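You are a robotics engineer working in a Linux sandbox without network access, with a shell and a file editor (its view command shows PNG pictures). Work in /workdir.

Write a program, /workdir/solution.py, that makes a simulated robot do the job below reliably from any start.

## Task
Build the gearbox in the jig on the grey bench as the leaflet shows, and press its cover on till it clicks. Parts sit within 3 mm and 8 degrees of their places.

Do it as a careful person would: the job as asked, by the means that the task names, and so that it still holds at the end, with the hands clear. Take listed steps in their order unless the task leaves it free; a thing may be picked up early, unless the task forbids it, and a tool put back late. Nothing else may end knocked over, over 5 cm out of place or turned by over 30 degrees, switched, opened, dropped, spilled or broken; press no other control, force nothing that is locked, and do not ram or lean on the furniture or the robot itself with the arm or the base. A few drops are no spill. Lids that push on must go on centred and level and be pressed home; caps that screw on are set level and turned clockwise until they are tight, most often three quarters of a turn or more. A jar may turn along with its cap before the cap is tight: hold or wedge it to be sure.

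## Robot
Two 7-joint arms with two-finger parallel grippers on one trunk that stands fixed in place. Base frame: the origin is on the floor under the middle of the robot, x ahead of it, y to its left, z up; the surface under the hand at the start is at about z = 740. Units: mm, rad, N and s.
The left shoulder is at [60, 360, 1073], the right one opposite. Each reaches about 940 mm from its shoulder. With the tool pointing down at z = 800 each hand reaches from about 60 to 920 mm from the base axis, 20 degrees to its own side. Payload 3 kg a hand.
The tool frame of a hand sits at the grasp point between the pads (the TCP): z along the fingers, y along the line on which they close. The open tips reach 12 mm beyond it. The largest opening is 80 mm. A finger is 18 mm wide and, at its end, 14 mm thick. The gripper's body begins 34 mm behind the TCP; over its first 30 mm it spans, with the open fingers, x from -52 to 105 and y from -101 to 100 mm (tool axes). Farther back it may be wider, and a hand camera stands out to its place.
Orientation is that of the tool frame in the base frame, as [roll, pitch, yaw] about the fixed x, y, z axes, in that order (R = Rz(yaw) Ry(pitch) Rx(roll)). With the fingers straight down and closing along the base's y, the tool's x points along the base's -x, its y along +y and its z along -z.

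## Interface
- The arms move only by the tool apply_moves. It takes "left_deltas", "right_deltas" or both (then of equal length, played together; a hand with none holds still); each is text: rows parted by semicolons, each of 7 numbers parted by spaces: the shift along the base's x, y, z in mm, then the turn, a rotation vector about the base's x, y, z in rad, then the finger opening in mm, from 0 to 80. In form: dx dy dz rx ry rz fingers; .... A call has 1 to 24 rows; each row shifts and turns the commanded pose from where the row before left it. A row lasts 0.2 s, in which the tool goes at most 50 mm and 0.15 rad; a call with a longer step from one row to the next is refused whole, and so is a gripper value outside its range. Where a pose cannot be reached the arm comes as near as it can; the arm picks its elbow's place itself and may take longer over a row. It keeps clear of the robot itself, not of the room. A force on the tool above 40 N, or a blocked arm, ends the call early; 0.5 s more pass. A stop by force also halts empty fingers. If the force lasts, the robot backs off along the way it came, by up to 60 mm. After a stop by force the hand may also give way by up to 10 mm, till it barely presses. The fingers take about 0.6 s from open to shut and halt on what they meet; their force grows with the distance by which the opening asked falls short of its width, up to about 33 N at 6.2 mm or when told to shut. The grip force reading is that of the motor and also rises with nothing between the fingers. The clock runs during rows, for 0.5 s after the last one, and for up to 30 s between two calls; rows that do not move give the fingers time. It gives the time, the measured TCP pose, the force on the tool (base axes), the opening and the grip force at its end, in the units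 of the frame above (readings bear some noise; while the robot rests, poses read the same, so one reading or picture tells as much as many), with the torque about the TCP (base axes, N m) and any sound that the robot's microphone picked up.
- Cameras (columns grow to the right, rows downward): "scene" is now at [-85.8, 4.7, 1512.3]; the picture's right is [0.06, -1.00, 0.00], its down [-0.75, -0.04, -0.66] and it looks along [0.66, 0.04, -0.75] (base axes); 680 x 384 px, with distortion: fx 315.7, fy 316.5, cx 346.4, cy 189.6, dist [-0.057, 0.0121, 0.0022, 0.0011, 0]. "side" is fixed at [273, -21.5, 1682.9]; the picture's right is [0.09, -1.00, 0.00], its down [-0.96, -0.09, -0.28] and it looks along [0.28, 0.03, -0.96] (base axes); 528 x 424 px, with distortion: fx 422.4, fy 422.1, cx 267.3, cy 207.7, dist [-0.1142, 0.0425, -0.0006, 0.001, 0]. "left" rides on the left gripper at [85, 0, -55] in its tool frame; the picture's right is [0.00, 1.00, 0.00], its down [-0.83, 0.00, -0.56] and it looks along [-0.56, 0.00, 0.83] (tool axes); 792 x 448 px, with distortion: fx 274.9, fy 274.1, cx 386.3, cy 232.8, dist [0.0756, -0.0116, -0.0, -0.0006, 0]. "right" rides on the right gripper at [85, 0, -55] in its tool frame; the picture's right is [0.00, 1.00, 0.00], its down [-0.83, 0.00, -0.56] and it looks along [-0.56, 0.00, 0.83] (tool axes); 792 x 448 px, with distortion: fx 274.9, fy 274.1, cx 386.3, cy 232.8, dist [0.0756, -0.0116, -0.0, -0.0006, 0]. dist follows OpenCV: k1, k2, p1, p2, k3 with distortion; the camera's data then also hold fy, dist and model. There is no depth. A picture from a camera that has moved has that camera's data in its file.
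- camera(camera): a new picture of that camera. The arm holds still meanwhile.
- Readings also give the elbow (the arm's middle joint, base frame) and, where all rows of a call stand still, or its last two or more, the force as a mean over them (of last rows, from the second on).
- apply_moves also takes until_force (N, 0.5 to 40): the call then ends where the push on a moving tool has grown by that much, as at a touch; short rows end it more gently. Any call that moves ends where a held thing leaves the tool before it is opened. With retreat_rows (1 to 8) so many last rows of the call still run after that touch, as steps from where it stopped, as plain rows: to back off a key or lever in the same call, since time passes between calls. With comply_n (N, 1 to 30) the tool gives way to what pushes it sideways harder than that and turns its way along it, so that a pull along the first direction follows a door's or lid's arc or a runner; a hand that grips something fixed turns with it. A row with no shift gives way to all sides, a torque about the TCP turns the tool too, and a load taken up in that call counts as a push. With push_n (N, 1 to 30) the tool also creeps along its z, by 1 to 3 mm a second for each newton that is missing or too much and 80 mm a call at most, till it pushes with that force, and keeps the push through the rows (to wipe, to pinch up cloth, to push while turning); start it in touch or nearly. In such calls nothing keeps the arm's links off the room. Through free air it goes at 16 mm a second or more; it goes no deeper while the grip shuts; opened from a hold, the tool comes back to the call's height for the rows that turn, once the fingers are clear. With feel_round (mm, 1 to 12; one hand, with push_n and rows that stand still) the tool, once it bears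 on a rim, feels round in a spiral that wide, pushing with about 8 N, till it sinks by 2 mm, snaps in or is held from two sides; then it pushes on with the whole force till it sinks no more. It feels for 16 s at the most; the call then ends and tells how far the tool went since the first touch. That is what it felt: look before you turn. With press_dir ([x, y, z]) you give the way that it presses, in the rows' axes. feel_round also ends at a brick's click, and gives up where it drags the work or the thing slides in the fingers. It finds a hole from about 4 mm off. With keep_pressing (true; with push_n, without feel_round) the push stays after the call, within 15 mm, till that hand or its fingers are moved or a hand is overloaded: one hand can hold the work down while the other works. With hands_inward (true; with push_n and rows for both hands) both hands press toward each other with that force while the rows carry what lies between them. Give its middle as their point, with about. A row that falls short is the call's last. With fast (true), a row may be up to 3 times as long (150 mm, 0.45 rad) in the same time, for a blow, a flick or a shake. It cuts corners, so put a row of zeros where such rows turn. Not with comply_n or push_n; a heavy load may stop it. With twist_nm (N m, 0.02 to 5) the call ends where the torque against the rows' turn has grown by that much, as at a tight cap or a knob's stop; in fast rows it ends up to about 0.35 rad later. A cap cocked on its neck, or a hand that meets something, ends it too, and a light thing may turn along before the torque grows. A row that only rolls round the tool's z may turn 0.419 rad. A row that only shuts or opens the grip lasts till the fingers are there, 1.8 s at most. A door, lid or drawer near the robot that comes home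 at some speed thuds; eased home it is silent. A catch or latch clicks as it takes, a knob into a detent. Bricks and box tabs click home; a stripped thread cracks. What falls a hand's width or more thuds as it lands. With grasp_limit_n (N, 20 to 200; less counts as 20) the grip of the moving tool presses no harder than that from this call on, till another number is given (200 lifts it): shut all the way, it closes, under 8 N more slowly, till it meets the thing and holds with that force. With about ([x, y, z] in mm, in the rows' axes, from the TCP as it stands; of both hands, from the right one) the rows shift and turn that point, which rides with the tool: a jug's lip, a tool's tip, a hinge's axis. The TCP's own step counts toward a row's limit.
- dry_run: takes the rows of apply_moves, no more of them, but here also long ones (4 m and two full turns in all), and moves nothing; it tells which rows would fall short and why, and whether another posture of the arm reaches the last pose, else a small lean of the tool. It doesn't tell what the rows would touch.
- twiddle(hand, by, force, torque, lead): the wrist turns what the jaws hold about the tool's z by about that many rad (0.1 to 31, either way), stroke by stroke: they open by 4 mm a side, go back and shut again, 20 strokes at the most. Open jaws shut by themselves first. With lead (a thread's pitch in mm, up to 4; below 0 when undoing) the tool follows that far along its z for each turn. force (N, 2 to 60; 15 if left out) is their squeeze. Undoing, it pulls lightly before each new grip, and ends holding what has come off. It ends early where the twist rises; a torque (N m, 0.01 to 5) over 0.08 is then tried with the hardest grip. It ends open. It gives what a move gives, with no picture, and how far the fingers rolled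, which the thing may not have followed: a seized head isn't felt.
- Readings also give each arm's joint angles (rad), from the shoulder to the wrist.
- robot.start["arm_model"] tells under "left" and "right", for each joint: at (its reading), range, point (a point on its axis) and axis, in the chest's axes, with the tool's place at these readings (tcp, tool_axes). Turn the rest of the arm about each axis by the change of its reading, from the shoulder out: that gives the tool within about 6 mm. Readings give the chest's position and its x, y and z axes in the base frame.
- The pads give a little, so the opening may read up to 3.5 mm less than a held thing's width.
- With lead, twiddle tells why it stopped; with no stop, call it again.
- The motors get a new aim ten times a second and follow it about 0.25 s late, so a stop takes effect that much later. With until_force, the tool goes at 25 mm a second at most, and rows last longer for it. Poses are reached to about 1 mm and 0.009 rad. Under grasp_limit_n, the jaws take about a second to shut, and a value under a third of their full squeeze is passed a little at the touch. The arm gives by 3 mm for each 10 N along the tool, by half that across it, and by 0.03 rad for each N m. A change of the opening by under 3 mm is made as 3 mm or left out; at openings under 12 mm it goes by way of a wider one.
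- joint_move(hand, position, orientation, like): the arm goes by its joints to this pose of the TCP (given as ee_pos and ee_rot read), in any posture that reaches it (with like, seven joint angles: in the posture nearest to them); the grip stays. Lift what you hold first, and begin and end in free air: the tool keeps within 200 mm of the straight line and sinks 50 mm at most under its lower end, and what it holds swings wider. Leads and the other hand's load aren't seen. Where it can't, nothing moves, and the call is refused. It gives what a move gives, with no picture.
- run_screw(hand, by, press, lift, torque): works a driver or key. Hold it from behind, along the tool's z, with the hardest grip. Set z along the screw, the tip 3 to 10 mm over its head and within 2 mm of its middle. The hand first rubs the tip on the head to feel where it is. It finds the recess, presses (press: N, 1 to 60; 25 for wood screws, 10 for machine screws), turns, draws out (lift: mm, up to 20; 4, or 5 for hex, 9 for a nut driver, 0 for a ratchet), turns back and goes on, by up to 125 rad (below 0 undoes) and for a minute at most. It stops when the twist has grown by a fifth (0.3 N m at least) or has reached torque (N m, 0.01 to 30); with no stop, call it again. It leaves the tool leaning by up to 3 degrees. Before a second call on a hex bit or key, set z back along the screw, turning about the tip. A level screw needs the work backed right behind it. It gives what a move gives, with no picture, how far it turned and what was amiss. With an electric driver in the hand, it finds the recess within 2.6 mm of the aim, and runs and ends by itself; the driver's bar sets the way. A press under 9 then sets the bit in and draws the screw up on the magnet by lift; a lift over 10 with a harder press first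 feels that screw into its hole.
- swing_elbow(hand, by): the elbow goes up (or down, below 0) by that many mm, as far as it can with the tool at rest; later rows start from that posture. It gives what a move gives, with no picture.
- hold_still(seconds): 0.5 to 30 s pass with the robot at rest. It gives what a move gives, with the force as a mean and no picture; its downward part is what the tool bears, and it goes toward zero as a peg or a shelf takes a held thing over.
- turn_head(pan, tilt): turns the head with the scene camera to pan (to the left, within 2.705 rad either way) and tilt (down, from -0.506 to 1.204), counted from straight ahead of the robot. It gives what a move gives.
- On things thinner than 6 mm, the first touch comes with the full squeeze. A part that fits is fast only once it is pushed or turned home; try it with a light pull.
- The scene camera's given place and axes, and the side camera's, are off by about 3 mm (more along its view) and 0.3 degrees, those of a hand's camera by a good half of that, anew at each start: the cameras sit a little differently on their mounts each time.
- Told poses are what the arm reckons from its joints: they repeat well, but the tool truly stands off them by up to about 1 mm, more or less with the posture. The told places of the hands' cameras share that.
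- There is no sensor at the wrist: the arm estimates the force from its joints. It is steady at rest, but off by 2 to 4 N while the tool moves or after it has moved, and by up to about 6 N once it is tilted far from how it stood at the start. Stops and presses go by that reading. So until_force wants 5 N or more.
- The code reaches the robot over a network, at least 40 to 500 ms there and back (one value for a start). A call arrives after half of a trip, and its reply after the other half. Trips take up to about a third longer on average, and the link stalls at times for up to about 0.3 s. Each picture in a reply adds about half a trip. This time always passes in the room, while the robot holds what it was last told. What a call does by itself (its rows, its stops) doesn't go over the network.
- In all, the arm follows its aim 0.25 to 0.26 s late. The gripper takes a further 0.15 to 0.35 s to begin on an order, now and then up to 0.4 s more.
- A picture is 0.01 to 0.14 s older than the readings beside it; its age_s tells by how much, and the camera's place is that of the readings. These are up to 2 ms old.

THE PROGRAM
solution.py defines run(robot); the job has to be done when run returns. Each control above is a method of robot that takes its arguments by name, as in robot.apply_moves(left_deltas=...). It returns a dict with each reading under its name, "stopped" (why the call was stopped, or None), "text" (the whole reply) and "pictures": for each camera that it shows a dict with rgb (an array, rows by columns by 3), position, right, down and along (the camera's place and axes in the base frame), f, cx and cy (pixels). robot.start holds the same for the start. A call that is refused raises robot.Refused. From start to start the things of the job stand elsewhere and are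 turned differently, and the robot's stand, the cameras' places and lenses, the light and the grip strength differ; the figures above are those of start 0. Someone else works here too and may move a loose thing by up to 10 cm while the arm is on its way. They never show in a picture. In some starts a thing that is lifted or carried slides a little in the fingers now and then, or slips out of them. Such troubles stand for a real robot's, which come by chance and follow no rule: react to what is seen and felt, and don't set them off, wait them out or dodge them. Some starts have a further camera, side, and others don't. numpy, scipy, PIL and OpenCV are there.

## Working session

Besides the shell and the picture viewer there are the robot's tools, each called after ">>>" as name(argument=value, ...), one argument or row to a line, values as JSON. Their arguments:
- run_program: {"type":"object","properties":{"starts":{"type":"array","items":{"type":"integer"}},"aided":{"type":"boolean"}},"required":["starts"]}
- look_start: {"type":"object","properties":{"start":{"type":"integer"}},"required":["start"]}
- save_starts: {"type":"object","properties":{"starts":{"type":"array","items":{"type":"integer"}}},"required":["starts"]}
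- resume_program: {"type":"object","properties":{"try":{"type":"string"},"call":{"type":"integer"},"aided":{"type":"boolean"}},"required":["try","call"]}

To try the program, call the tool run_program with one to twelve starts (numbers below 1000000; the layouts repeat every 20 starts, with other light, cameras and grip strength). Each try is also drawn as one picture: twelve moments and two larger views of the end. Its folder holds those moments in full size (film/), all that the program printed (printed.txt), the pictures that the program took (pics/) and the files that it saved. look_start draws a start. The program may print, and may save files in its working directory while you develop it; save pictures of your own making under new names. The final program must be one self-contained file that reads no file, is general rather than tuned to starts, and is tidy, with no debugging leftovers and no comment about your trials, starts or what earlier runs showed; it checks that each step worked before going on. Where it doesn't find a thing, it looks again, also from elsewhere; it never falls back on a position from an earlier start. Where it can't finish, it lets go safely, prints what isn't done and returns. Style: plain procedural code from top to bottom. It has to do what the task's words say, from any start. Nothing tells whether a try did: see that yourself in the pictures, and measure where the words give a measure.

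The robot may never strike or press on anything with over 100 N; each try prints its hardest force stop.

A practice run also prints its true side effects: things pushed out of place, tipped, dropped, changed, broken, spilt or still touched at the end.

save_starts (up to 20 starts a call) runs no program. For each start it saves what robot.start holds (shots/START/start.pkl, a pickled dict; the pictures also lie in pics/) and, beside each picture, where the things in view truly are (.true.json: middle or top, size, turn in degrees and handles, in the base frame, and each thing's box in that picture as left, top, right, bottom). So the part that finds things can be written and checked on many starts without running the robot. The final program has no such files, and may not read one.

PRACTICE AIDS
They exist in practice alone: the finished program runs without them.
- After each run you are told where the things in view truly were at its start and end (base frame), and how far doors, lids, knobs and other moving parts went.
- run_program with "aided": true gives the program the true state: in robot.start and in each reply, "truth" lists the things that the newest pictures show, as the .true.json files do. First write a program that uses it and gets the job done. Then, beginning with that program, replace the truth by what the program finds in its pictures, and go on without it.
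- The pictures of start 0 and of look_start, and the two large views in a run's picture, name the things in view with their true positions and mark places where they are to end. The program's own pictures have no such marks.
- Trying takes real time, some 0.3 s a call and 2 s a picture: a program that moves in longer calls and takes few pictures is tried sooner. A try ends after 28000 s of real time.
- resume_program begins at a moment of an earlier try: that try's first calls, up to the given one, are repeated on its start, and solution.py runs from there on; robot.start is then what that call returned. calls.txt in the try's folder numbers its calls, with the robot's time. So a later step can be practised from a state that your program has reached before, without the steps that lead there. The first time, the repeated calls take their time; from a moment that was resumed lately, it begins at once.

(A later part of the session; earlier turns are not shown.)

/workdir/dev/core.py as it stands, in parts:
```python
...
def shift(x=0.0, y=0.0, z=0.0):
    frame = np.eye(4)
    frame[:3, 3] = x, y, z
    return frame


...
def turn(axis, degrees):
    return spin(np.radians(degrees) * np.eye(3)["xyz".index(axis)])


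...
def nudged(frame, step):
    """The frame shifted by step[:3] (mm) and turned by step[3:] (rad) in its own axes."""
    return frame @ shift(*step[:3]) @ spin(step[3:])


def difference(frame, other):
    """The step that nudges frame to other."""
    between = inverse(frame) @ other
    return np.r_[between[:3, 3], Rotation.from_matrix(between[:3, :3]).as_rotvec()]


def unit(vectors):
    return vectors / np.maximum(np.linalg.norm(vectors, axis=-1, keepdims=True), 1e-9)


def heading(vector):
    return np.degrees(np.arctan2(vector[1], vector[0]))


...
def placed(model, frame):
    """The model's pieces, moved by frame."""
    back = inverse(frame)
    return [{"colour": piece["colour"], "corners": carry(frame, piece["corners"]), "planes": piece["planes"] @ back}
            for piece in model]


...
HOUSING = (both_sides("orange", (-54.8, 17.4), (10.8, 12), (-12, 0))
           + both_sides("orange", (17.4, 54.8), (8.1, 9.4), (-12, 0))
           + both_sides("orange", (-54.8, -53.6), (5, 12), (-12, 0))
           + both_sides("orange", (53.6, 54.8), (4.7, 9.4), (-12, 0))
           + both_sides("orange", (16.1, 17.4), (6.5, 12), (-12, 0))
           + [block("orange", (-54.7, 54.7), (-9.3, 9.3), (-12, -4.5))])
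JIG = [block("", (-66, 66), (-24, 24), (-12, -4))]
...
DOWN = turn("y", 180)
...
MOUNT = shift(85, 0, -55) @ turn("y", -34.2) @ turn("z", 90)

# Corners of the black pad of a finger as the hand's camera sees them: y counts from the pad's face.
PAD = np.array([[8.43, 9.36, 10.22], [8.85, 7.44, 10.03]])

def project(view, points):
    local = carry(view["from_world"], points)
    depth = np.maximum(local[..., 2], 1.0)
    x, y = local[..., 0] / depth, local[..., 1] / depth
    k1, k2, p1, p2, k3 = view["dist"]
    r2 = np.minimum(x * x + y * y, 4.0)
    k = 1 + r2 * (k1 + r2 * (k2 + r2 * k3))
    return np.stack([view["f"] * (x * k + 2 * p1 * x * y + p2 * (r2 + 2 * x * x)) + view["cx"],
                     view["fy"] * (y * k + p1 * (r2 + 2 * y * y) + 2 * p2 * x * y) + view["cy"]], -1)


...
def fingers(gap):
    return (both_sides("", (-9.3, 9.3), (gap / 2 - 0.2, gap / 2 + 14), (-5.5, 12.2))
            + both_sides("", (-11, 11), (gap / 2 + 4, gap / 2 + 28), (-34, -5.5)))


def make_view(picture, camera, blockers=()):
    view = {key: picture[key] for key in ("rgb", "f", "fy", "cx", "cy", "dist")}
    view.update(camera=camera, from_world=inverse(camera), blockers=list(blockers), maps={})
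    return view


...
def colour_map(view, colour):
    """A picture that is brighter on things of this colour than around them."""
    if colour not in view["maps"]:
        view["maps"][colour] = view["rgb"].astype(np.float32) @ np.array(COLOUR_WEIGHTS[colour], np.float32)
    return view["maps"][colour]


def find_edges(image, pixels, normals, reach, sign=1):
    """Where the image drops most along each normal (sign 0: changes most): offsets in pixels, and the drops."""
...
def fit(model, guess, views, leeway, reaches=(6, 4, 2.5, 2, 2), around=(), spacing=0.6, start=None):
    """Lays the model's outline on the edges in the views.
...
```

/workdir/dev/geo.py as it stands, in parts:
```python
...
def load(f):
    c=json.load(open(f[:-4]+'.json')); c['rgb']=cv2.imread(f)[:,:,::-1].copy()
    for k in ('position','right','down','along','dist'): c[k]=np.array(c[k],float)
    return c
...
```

```bash
cd /workdir; python3 - <<'E'
s=open('dev/core.py').read()
a=s.index('# Corners of the black pad'); b=s.index('def project')
s=s[:a]+'''# Straight edges of a finger's black pad as its hand's camera sees them; y counts from the pad's face.
PAD_EDGES = [((8.63, 8.0, 10.13), (8.63, 2.0, 10.13)), ((-7.52, 0.06, 11.65), (-9.08, 0.33, 10.11)),
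             ((-9.06, -0.09, 2.65), (-9.15, 0.04, -3.35)), ((-9.06, 1.25, -4.73), (-8.53, 6.75, -5.15)),
             ((-6.17, 7.92, -5.25), (4.32, 7.89, -5.31)), ((8.57, 9.34, -2.03), (8.45, 9.36, 8.06))]


'''+s[b:]
s+='''

def pad_misfits(picture, mount, gap, reach):
    """How far the pads' edges are seen off their expected places, how sure that is, and how a nudge moves them."""
    view = make_view(picture, mount)
    starts, ends = (np.array(PAD_EDGES)[:, k] + [0, gap / 2, 0] for k in (0, 1))
    points = np.vstack(np.linspace(starts, ends, 7))
    along = np.tile(ends - starts, (7, 1))
    points, along = np.vstack([points, points * [1, -1, 1]]), np.vstack([-along, along * [1, -1, 1]])
    pixels = project(view, points)
    normals = unit(project(view, points + 0.001 * along) - pixels)[:, ::-1] * [1, -1]
    misfits, drops = find_edges(colour_map(view, "black"), pixels, normals, reach)
    slopes = np.stack([np.sum(normals * (project(make_view(picture, nudged(mount, step)), points) - pixels), axis=1)
                       for step in 1e-3 * np.eye(6)], axis=1) / 1e-3
    return misfits, np.clip((drops - 5) / 15, 0, 1), slopes


def fit_mount(shots):
    """The camera's true place on the hand, from pictures of the fingers at known openings, and how well it fits."""
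    stiffness = np.diag(0.1 / np.r_[2, 2, 5, np.radians([0.3, 0.3, 0.3])] ** 2)
    results = []
    for depth in (0, -5, 5):
        mount = MOUNT @ shift(z=depth)
        for reach in (10, 7, 4, 2, 2):
            misfits, weights, slopes = map(np.concatenate, zip(*[
                pad_misfits(picture, mount, gap, reach) for picture, gap in shots]))
            drift, step = difference(MOUNT, mount), np.zeros(6)
            for width in (reach, reach / 2, reach / 5):
                trust = weights / (1 + ((misfits - slopes @ step) / width) ** 2)
                step = np.linalg.solve(slopes.T * trust @ slopes + stiffness,
                                       slopes.T * trust @ misfits - stiffness @ drift)
            mount = nudged(mount, step)
        results.append((mount, np.mean(weights * (np.abs(misfits) < 0.6))))
    return max(results, key=lambda result: result[1])
'''
open('dev/core.py','w').write(s)
E
cat > /tmp/t.py <<'E'
import sys; sys.path.insert(0,'dev')
from core import *
import pickle,glob,time
np.set_printoptions(precision=2,suppress=True,linewidth=160)
print(MOUNT)
cams,M,W,D,K=pickle.load(open('dev/bundle.pkl','rb'))
for (f,h),m in zip(cams,M):
    H,log=pickle.load(open(f,'rb')); L=[l for l in log if l[0]==h]
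    t0=time.time(); mt,q=fit_mount([(l[5],l[4]) for l in L if l[1]=='gap' and l[4] in (L[0][4],L[2][4])])
    d=difference(MOUNT,mt); d[3:]*=100; print(h,m[:6],d,round(q,2),round(time.time()-t0,2))
    for _,tag,t,R,gap,pic in L[4:]:
        T=np.eye(4); T[:3,:3]=R; T[:3,3]=t
        v=make_view(pic,T@mt,placed(fingers(gap),T)); G=shift(H[0],H[1],760)@turn('z',-90)
        F,q=fit(HOUSING+JIG,G,[v],(5,5,5,.1,.1,3),spacing=1.0)
        d=difference(G,F); d[3:]*=57.3; print('    ',round(heading(-R[:,0])),int(t[2]),d[[0,1,2,5]],round(q,2))
E
python3 /tmp/t.py
```

```text
[[  0.    -0.83  -0.56  85.  ]
 [  1.     0.     0.     0.  ]
 [  0.    -0.56   0.83 -55.  ]
 [  0.     0.     0.     1.  ]]
left [ 1.44 -1.24  3.47 -0.41  0.07 -0.01] [ 1.28 -0.98  3.31 -0.13  0.15 -0.15] 0.83 0.03
     0 799 [-0.31 -0.28 -1.17  0.12] 0.6
     0 949 [-0.08 -0.7  -1.49  0.09] 0.57
     -90 799 [-0.03 -0.63 -0.93  0.1 ] 0.88
     -45 850 [-0.64 -0.32 -1.27 -0.04] 0.59
     0 790 [-0.47 -0.23 -1.24  0.13] 0.71
     90 799 [-1.01 -0.35 -1.29  0.04] 0.88
right [-1.21 -0.23 -2.74 -0.06 -0.31  0.06] [-1.23 -0.36 -2.5  -0.16 -0.26  0.08] 0.94 0.03
     0 800 [-0.42  0.68 -0.58 -0.03] 0.61
     0 949 [-0.11  0.41 -0.35 -0.09] 0.57
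     90 799 [-0.69  0.31 -0.25  0.07] 0.91
     45 849 [-0.49  0.36 -0.14 -0.  ] 0.57
     0 790 [-0.5   0.53 -0.3  -0.03] 0.72
     -90 799 [ 0.16  0.13 -0.27  0.  ] 0.89
left [-0.89 -1.54 -1.06 -0.07  0.29  0.03] [-0.79 -1.31 -0.88  0.16  0.21  0.07] 0.93 0.03
     0 800 [ 0.85  0.25 -0.35  0.04] 0.59
     0 949 [ 0.89  0.1  -0.1  -0.03] 0.57
     -90 799 [ 1.19 -0.3   0.07 -0.06] 0.87
     -45 850 [ 0.99  0.08 -0.23 -0.14] 0.58
     0 789 [ 0.88  0.34 -0.6   0.03] 0.71
     90 800 [ 0.28 -0.22 -0.39 -0.14] 0.89
right [-0.77 -1.03  0.35  0.01  0.18  0.1 ] [-0.69 -0.94  0.38  0.1   0.14  0.19] 0.88 0.03
     0 799 [-0.22  0.54 -0.71  0.03] 0.59
     0 949 [-0.34  0.64 -0.8  -0.03] 0.57
     90 800 [-0.92  0.27 -0.7  -0.07] 0.9
     45 850 [-0.08  0.37 -0.23 -0.  ] 0.56
     0 790 [-0.05  0.48 -0.44  0.08] 0.65
     -90 799 [ 0.14  0.36 -0.18  0.  ] 0.89
left [-0.69  1.1   6.53  0.18  0.26  0.15] [-0.62  0.85  6.79 -0.08  0.2   0.15] 0.93 0.03
     0 799 [-0.03  0.28 -0.83  0.08] 0.6
     0 950 [ 0.57  0.75 -0.66  0.08] 0.57
     -90 799 [ 0.35  0.03 -0.44 -0.07] 0.88
     -45 850 [ 0.36  0.16 -0.8  -0.05] 0.64
     0 790 [ 0.13  0.5  -0.7   0.04] 0.74
     90 800 [-0.28 -0.01 -0.64 -0.11] 0.89
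right [ 0.47 -0.54  3.16  0.06 -0.44  0.03] [ 0.41 -0.74  3.28 -0.13 -0.39 -0.01] 0.92 0.03
     0 799 [-0.15  0.26 -0.82  0.13] 0.59
     0 950 [-0.39  0.53 -1.06  0.01] 0.57
     90 800 [-0.81 -0.08 -0.39  0.01] 0.89
     45 849 [-0.31  0.06 -0.27 -0.05] 0.54
     0 790 [-0.24  0.03 -0.75  0.14] 0.69
     -90 799 [-0.01 -0.15 -0.49 -0.  ] 0.87
```

```bash
cd /workdir; python3 - <<'E'
s=open('dev/core.py').read()
a=s.index('PAD_EDGES = ['); b=s.index('def project')
s=s[:a]+'''PAD_EDGES = [((8.9, 8.0, 10.13), (8.9, 2.0, 10.13)), ((-7.22, 0.06, 11.65), (-8.78, 0.33, 10.11)),
             ((-8.76, -0.09, 2.65), (-8.85, 0.04, -3.35)), ((-8.76, 1.25, -4.73), (-8.23, 6.75, -5.15)),
             ((-5.87, 7.92, -5.25), (4.62, 7.89, -5.31)), ((8.87, 9.34, -2.03), (8.75, 9.36, 8.06))]


'''+s[b:]
open('dev/core.py','w').write(s)
E
cat > dev/motion.py <<'E'


# ---------------------------------------------------------------- moving

state = {}


def tool(hand):
    frame = shift(*state["readings"][hand + "_ee_pos"])
    frame[:3, :3] = Rotation.from_euler("xyz", state["readings"][hand + "_ee_rot"]).as_matrix()
    return frame


def opening(hand):
    return state["readings"][hand + "_finger_gap"]


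def rows_to(start, end, gap, pace):
    travel = end[:3, 3] - start[:3, 3]
    twist = Rotation.from_matrix(end[:3, :3] @ start[:3, :3].T).as_rotvec()
    count = int(max(1, np.ceil(np.linalg.norm(travel) / pace), np.ceil(np.linalg.norm(twist) / 0.14)))
    return [[*travel / count, *twist / count, gap]] * count


def as_text(rows):
    return "; ".join(" ".join("%.5f" % value for value in row) for row in rows)


def play(hand, rows, **options):
    for first in range(0, len(rows), 24):
        state["readings"] = state["robot"].apply_moves(**{hand + "_deltas": as_text(rows[first:first + 24])}, **options)
        if state["readings"]["stopped"]:
            return False
    return True


def go(hand, *frames, pace=45.0, **options):
    rows, start, gap = [], tool(hand), state["gap"][hand]
    for frame in frames:
        rows += rows_to(start, frame, gap, pace)
        start = frame
    return play(hand, rows + [[0] * 6 + [gap]], **options)


def settle(hand, frame, within=0.15):
    for _ in range(4):
        error = difference(tool(hand), frame)
        if np.abs(error[:3]).max() <= within and np.abs(error[3:]).max() < 0.004:
            break
        go(hand, frame)


def grip(hand, gap):
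    state["gap"][hand] = gap
    play(hand, [[0] * 6 + [gap]] * 2)
    return opening(hand)


def take_picture(hand):
    return state["robot"].camera(camera=hand)["pictures"][hand]


def look(hand):
    return make_view(take_picture(hand), tool(hand) @ state["mount"][hand], placed(fingers(opening(hand)), tool(hand)))


def upright(x, y, z, yaw=0.0):
    return shift(x, y, z) @ turn("z", yaw) @ DOWN


def calibrate(hand):
    shots = []
    for gap in (80, 25):
        grip(hand, gap)
        shots.append((take_picture(hand), opening(hand)))
    state["mount"][hand], share = fit_mount(shots)
    return share


def begin(robot):
    state.clear()
    state.update(robot=robot, readings=robot.start, gap={"left": 80.0, "right": 80.0}, mount={})
E
cat > dev/dbg.py <<'E'


np.set_printoptions(precision=2, suppress=True, linewidth=170)
def truth(name):
    for r in (state['readings'], state['robot'].start):
        for t in r.get('truth', []):
            if name in t['name'] and 'game' not in t['name']: return t
def dd(a, b):
    d = difference(a, b); d[3:] *= 57.3; return d
def force(h): return np.array(state['readings'][h + '_wrist_force'])
E
cat dev/core.py dev/motion.py dev/dbg.py > solution.py; cat >> solution.py <<'E'

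def run(robot):
    begin(robot)
    H = truth('housing')['centre']
    h = 'left'
    go('right', upright(400, -500, 1000))
    go(h, upright(420, 0, 850)); print('cal', calibrate(h))
    rng = np.random.default_rng(0)
    for i in range(5):
        T = upright(420 + rng.uniform(-60, 60), rng.uniform(-60, 60), 800 + rng.uniform(0, 30), rng.uniform(-60, 60))
        go(h, T); print('go', dd(T, tool(h)))
        state['readings'] = robot.hold_still(seconds=1); print('  hold', dd(T, tool(h)))
        for k in range(3):
            go(h, T); print('  again', dd(T, tool(h)))
    T = upright(520, -20, 760); go(h, T); settle(h, T)
    for k in range(10):
        T = shift(z=-1) @ T; go(h, T); print(T[2, 3], tool(h)[:3, 3], force(h))
    go(h, upright(520, -20, 800))
    T = upright(H[0], H[1], 790); go(h, T); settle(h, T)
    G = shift(H[0], H[1], 760) @ turn('z', -90)
    F, q = fit(HOUSING + JIG, G, [look(h)], (5, 5, 5, .1, .1, 3), spacing=1.0); print(dd(G, F), q)
    T = upright(H[0], H[1] + 40, 778); go(h, T); settle(h, T)
    for k in range(10):
        T = shift(z=-1) @ T; go(h, T); print(T[2, 3], tool(h)[:3, 3], force(h))
    go(h, upright(520, -20, 800))
    for g in (20, 12, 9, 5, 0, 80):
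        t = state['readings']['t']; print(g, grip(h, g), state['readings'][h + '_finger_force'], state['readings']['t'] - t)
E
```

```text
(no output)
```

>>> run_program(
  starts=[14],
  aided=true,
)

```text
start 14: the program ran to its end; ended at 92 s after 73 calls; force stops 0; side effects: none; picture: runs/008_start14/film.png
truly, at the start (base frame, mm): pinion motor middle [515.0, 97.0, 748.0], turned -17.0 degrees; yellow crown gear middle [548.0, -153.0, 746.0], turned 128.0 degrees; blue spur gear middle [575.0, 197.0, 760.0], turned -90.0 degrees; green cam gear middle [575.0, 113.0, 760.0], turned -90.0 degrees; white plunger middle [575.0, -160.0, 757.0], turned 90.0 degrees; black lever middle [513.0, -240.0, 747.0], turned 118.0 degrees; labelled cover middle [675.0, -185.0, 754.0], turned -90.0 degrees; orange fish middle [730.0, -360.0, 759.0], turned -140.0 degrees; open housing middle [615.0, -20.0, 754.0], turned -90.0 degrees; pond disc middle [600.0, -405.0, 754.0], turned -90.0 degrees; orange fish middle [730.0, -404.0, 759.0], turned -90.0 degrees; gearbox leaflet middle [854.0, -62.0, 873.0], turned -78.0 degrees; orange fish middle [730.0, -448.0, 759.0], turned -40.0 degrees; purple fish middle [730.0, -492.0, 759.0], turned -115.0 degrees
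truly, at the end (base frame, mm): pinion motor middle [515.0, 97.0, 748.0], turned -17.0 degrees; yellow crown gear middle [548.0, -153.0, 746.0], turned 128.0 degrees; blue spur gear middle [575.0, 197.0, 760.0], turned -90.0 degrees; green cam gear middle [575.0, 113.0, 760.0], turned -90.0 degrees; white plunger middle [575.0, -160.0, 757.0], turned 90.0 degrees; black lever middle [513.0, -240.0, 747.0], turned 118.0 degrees; labelled cover middle [675.0, -185.0, 754.0], turned -90.0 degrees; open housing middle [615.0, -20.0, 754.0], turned -90.0 degrees; gearbox leaflet middle [854.0, -62.0, 873.0], turned -78.0 degrees; pond disc middle [600.0, -405.0, 754.0], turned -90.0 degrees; game tub middle [615.0, -619.0, 755.0], turned -90.0 degrees; orange fish middle [730.0, -360.0, 759.0], turned -140.0 degrees; purple fish middle [730.0, -492.0, 759.0], turned -115.0 degrees; game motor middle [566.0, -781.0, 748.0], turned -4.0 degrees; purple fish middle [730.0, -536.0, 759.0], turned -65.0 degrees; orange fish middle [730.0, -448.0, 759.0], turned -40.0 degrees
cal 0.9583333
go [-0.04 -0.07 -0.07  0.21 -0.17  0.  ]
  hold [-0.07  0.15 -0.17  0.21 -0.23 -0.11]
  again [-0.07  0.15 -0.07 -0.09  0.17 -0.11]
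  again [-0.01  0.07 -0.17 -0.09  0.17 -0.11]
  again [-0.01  0.07 -0.17  0.21 -0.17  0.17]
go [0.72 0.34 0.8  0.21 0.   0.12]
  hold [0.63 0.29 0.9  0.21 0.   0.23]
  again [ 0.45  0.2  -0.2  -0.49  0.11  0.23]
  again [-0.3  -0.53 -0.4   0.21 -0.   -0.23]
  again [-0.26 -0.17  0.9   0.21 -0.   -0.23]
go [ 0.28 -0.69 -0.82 -0.61 -0.23  0.24]
  hold [ 0.33 -0.78 -0.72 -0.61 -0.12  0.12]
  again [-0.36  0.21  0.08  0.38  0.    0.12]
  again [-0.2  -0.27 -0.22 -0.09 -0.    0.06]
  again [-0.11 -0.22 -0.22 -0.09 -0.    0.06]
go [ 0.16  0.22 -0.11  0.32 -0.   -0.21]
  hold [ 0.24  0.15 -0.31  0.32 -0.11 -0.1 ]
  again [ 0.32  0.09 -0.21 -0.09  0.23 -0.1 ]
  again [ 0.16  0.22  0.79 -0.09  0.23 -0.1 ]
  again [-0.96  0.1  -0.31  0.02 -0.46 -0.1 ]
go [ 0.86  0.39 -0.11 -0.09 -0.11  0.1 ]
  hold [ 0.82  0.19 -0.11 -0.09 -0.11  0.21]
  again [-0.01  0.03 -0.21 -0.03  0.17 -0.19]
  again [-0.13 -0.06 -0.31 -0.03  0.17 -0.19]
  again [-0.23 -0.04  0.69  0.03  0.17  0.32]
759.0 [519.2 -19.8 759. ] [0.5 0.6 0.6]
758.0 [520.3 -20.2 758.2] [ 1.2 -0.4  0.2]
757.0 [520.3 -19.7 757. ] [1.1 0.1 0.2]
756.0 [520.1 -19.7 756.1] [0.6 0.  0.4]
755.0 [519.9 -19.9 755. ] [ 0.7  0.5 -0.4]
754.0 [519.9 -20.6 753.8] [1.9 0.3 0.2]
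753.0 [519.7 -19.3 752.8] [0.7 0.3 0.6]
752.0 [520.5 -20.5 752.5] [0.6 0.6 2.1]
751.0 [520.4 -20.3 752.5] [ 3.1 -1.4  3.2]
750.0 [520.4 -20.4 752.4] [ 1.7 -0.5  7.6]
[ 0.16 -0.02 -0.73 -0.06  0.    0.43] 0.7367296331037174
777.0 [615.7  19.8 776.4] [ 0.4 -0.8  0.2]
776.0 [614.7  19.9 776.7] [ 0.9 -0.4  0.1]
775.0 [614.5  20.1 774.4] [ 1.1 -0.1  0.8]
774.0 [616.   19.4 774.8] [-0.3  0.2  1.4]
773.0 [614.2  20.6 772.6] [0.6 0.3 0. ]
772.0 [615.   20.3 772.5] [1.  0.2 2. ]
771.0 [615.2  20.2 772.4] [-0.3  1.1  3.6]
770.0 [615.6  19.7 772.3] [-2.2  3.6  7.6]
769.0 [615.7  19.7 772.2] [-3.3  4.7 15.7]
768.0 [615.6  19.7 772. ] [-3.9  5.7 22.8]
20 20.2 0.1 1.2999999999999972
12 12.2 0.1 1.5
9 8.5 0.1 1.0
5 4.9 0.1 1.6000000000000085
0 0.0 27.9 1.5
80 79.9 0.0 1.7999999999999972
```

```bash
cd /workdir; cat dev/core.py dev/motion.py dev/dbg.py > solution.py; cat >> solution.py <<'E'

def run(robot):
    import pickle
    begin(robot)
    H = truth('housing')['centre']
    log = []
    go('right', upright(400, -500, 1000))
    for h, sg in (('left', 1), ('right', -1)):
        go(h, upright(420, 0, 850)); calibrate(h); grip(h, 80)
        V = []
        for dx, dy, z in ((0, -55, 790), (0, 0, 790), (0, 55, 790), (60, 40, 790), (60, -40, 790), (0, 0, 830)):
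            go(h, upright(H[0] + dx, H[1] + dy, z)); state['readings'] = robot.hold_still(seconds=.5); v = look(h); V.append(v)
        grip(h, 25)
        go(h, upright(H[0], H[1] + 30, 776))
        go(h, upright(H[0], H[1] + 30, 768), until_force=5)
        z = tool(h)[2, 3]; print(h, 'touch', z, force(h), state['readings']['stopped'])
        log.append((h, H, V, z))
        go(h, upright(H[0], H[1] + 30, 790))
        if h == 'left' and H[0] == 615 and H[1] == -20 and robot.start['left_ee_pos'][0] > 600:
            p0 = tool(h)[:3, 3]; q0 = np.array(state['readings'][h + '_joint angles']); c = 0
            for d in [.2] * 10 + [-.2] * 10:
                play(h, [[0, d, 0, 0, 0, 0, 25], [0] * 6 + [25]]); c += d
                print(round(c, 1), tool(h)[:3, 3] - p0, ((np.array(state['readings'][h + '_joint angles']) - q0) * 1000).round().astype(int))
        go(h, upright(420, 0, 900), upright(400, sg * 500, 1000))
    pickle.dump(log, open('hs.pkl', 'wb'))
E
```

```text
(no output)
```

>>> run_program(
  starts=[15,4,13],
  aided=true,
)

```text
start 15: the program ran to its end; ended at 92 s after 79 calls; force stops 0; side effects: none; picture: runs/009_start15/film.png
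truly, at the start (base frame, mm): pinion motor middle [518.0, -28.0, 748.0], turned 33.0 degrees; yellow crown gear middle [649.0, 150.0, 745.0], turned 37.0 degrees; blue spur gear middle [575.0, 197.0, 760.0], turned -90.0 degrees; green cam gear middle [575.0, 113.0, 760.0], turned -90.0 degrees; white plunger middle [575.0, -160.0, 757.0], turned 90.0 degrees; black lever middle [543.0, -69.0, 747.0], turned -176.0 degrees; labelled cover middle [676.0, -181.0, 754.0], turned -93.0 degrees; pond disc middle [600.0, -405.0, 754.0], turned -90.0 degrees; orange fish middle [730.0, -360.0, 759.0], turned -140.0 degrees; orange fish middle [730.0, -404.0, 759.0], turned -90.0 degrees; orange fish middle [730.0, -448.0, 759.0], turned -40.0 degrees; purple fish middle [730.0, -492.0, 759.0], turned -115.0 degrees; purple fish middle [730.0, -536.0, 759.0], turned -65.0 degrees; open housing middle [615.0, -20.0, 754.0], turned -90.0 degrees; gearbox leaflet middle [850.0, -94.0, 873.0], turned -87.0 degrees; purple fish middle [730.0, -580.0, 759.0], turned -15.0 degrees
truly, at the end (base frame, mm): pinion motor middle [518.0, -28.0, 748.0], turned 33.0 degrees; yellow crown gear middle [649.0, 150.0, 745.0], turned 37.0 degrees; green cam gear middle [575.0, 113.0, 760.0], turned -90.0 degrees; white plunger middle [575.0, -160.0, 757.0], turned 90.0 degrees; black lever middle [543.0, -69.0, 747.0], turned -176.0 degrees; labelled cover middle [676.0, -181.0, 754.0], turned -93.0 degrees; pond disc middle [600.0, -405.0, 754.0], turned -90.0 degrees; game tub middle [615.0, -619.0, 755.0], turned -90.0 degrees; game motor middle [566.0, -781.0, 748.0], turned -4.0 degrees; purple fish middle [730.0, -492.0, 759.0], turned -115.0 degrees; purple fish middle [730.0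, -536.0, 759.0], turned -65.0 degrees; orange fish middle [730.0, -448.0, 759.0], turned -40.0 degrees; purple fish middle [730.0, -580.0, 759.0], turned -15.0 degrees; orange fish middle [730.0, -404.0, 759.0], turned -90.0 degrees; orange fish middle [730.0, -360.0, 759.0], turned -140.0 degrees
left touch 771.7 [-0.2  1.  -1.5] stopped in row 2 (left hand): the force on the tool changed by as much as was asked; the commanded pose now lies on the row's line, as far along as the tool got
0.2 [ 0.   0.  -0.2] [0 2 0 0 0 2 0]
0.4 [ 0.   0.  -0.1] [0 0 0 0 0 2 0]
0.6 [-0.1  1.  -0.3] [-1  0  0  2  0  0 -2]
0.8 [-0.1  0.9 -0.2] [-1  0  0  2  0  0 -2]
1.0 [-0.1  0.9 -0.2] [-1  0  0  2  0  0 -2]
1.2 [-0.1  0.9 -0.2] [-1  0  0  2  0  0 -2]
1.4 [-0.1  0.9 -0.2] [-1  0  0  2  0  0 -2]
1.6 [-0.1  0.9 -0.2] [-1  0  0  2  0  0 -2]
1.8 [0.1 1.6 0. ] [-3 -1  0  4  0 -1 -3]
2.0 [0.1 1.7 0. ] [-3 -1  0  4  0 -1 -3]
1.8 [0.1 1.6 0. ] [-3 -1  0  4  0 -1 -3]
1.6 [0.1 1.6 0. ] [-3 -1  0  4  0 -1 -3]
1.4 [0.1 1.7 0. ] [-3 -1  0  4  0 -1 -3]
1.2 [0.  0.8 0. ] [-1  0  0  2  0  0 -2]
1.0 [0.  0.9 0. ] [-1  0  0  2  0  0 -2]
0.8 [0.  0.9 0. ] [-1  0  0  2  0  0 -2]
0.6 [ 0.   0.9 -0.1] [-1  0  0  2  0  0 -2]
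0.4 [0.  0.9 0. ] [-1  0  0  2  0  0 -2]
0.2 [-0.1 -0.4 -0.1] [ 0  0  0 -1  0  2  0]
0.0 [-0.2 -0.3 -0.2] [0 0 0 0 0 2 0]
right touch 772.6 [0.5 1.2 0.2] stopped in row 2 (right hand): the force on the tool changed by as much as was asked; the commanded pose now lies on the row's line, as far along as the tool got

start 4: the program ran to its end; ended at 66 s after 59 calls; force stops 0; side effects: none; picture: runs/009_start4/film.png
truly, at the start (base frame, mm): pinion motor middle [583.0, 64.0, 748.0], turned 60.0 degrees; yellow crown gear middle [549.0, -114.0, 745.0], turned 71.0 degrees; blue spur gear middle [625.0, 247.0, 760.0], turned -90.0 degrees; green cam gear middle [625.0, 163.0, 760.0], turned -90.0 degrees; white plunger middle [625.0, -110.0, 757.0], turned 90.0 degrees; black lever middle [684.0, -160.0, 747.0], turned 144.0 degrees; labelled cover middle [745.0, -130.0, 750.0], turned -91.0 degrees; open housing middle [665.0, 30.0, 754.0], turned -90.0 degrees; pond disc middle [650.0, -355.0, 754.0], turned -90.0 degrees; gearbox leaflet middle [921.0, 17.0, 873.0], turned -102.0 degrees; orange fish middle [780.0, -310.0, 759.0], turned -140.0 degrees; orange fish middle [780.0, -354.0, 759.0], turned -90.0 degrees
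truly, at the end (base frame, mm): pinion motor middle [583.0, 64.0, 748.0], turned 60.0 degrees; yellow crown gear middle [549.0, -114.0, 745.0], turned 71.0 degrees; green cam gear middle [625.0, 163.0, 760.0], turned -90.0 degrees; white plunger middle [625.0, -110.0, 757.0], turned 90.0 degrees; black lever middle [684.0, -160.0, 747.0], turned 144.0 degrees; labelled cover middle [745.0, -130.0, 750.0], turned -91.0 degrees; game tub middle [665.0, -569.0, 755.0], turned -90.0 degrees; pond disc middle [650.0, -355.0, 754.0], turned -90.0 degrees; game motor middle [616.0, -731.0, 748.0], turned -4.0 degrees; purple fish middle [780.0, -486.0, 759.0], turned -65.0 degrees
left touch 772.7 [-0.3  0.3  1.8] stopped in row 2 (left hand): the force on the tool changed by as much as was asked; the commanded pose now lies on the row's line, as far along as the tool got
right touch 772.6 [-0.5 -0.9  1.6] stopped in row 2 (right hand): the force on the tool changed by as much as was asked; the commanded pose now lies on the row's line, as far along as the tool got

start 13: the program ran to its end; ended at 65 s after 59 calls; force stops 0; side effects: none; picture: runs/009_start13/film.png
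truly, at the start (base frame, mm): pinion motor middle [678.0, 113.0, 748.0], turned 133.0 degrees; yellow crown gear middle [719.0, -94.0, 745.0], turned 68.0 degrees; blue spur gear middle [575.0, 197.0, 760.0], turned -90.0 degrees; green cam gear middle [575.0, 113.0, 760.0], turned -90.0 degrees; white plunger middle [575.0, -160.0, 757.0], turned 90.0 degrees; black lever middle [634.0, -180.0, 747.0], turned 36.0 degrees; labelled cover middle [675.0, -185.0, 754.0], turned -90.0 degrees; open housing middle [615.0, -20.0, 754.0], turned -90.0 degrees; pond disc middle [600.0, -405.0, 754.0], turned -90.0 degrees; orange fish middle [730.0, -360.0, 759.0], turned -140.0 degrees; orange fish middle [730.0, -404.0, 759.0], turned -90.0 degrees; orange fish middle [730.0, -448.0, 759.0], turned -40.0 degrees; gearbox leaflet middle [877.0, -17.0, 873.0], turned -98.0 degrees; purple fish middle [730.0, -492.0, 759.0], turned -115.0 degrees
truly, at the end (base frame, mm): pinion motor middle [678.0, 113.0, 748.0], turned 133.0 degrees; yellow crown gear middle [719.0, -94.0, 745.0], turned 68.0 degrees; green cam gear middle [575.0, 113.0, 760.0], turned -90.0 degrees; white plunger middle [575.0, -160.0, 757.0], turned 90.0 degrees; black lever middle [634.0, -180.0, 747.0], turned 36.0 degrees; labelled cover middle [675.0, -185.0, 754.0], turned -90.0 degrees; pond disc middle [600.0, -405.0, 754.0], turned -90.0 degrees; game tub middle [615.0, -619.0, 755.0], turned -90.0 degrees; purple fish middle [730.0, -492.0, 759.0], turned -115.0 degrees; game motor middle [566.0, -781.0, 748.0], turned -4.0 degrees; purple fish middle [730.0, -536.0, 759.0], turned -65.0 degrees; orange fish middle [730.0, -448.0, 759.0], turned -40.0 degrees; purple fish middle [730.0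, -580.0, 759.0], turned -15.0 degrees; orange fish middle [730.0, -404.0, 759.0], turned -90.0 degrees; orange fish middle [730.0, -360.0, 759.0], turned -140.0 degrees
left touch 772.6 [-0.4 -1.1  0.2] stopped in row 2 (left hand): the force on the tool changed by as much as was asked; the commanded pose now lies on the row's line, as far along as the tool got
right touch 772.0 [-0.4 -1.  -0.1] stopped in row 2 (right hand): the force on the tool changed by as much as was asked; the commanded pose now lies on the row's line, as far along as the tool got
```

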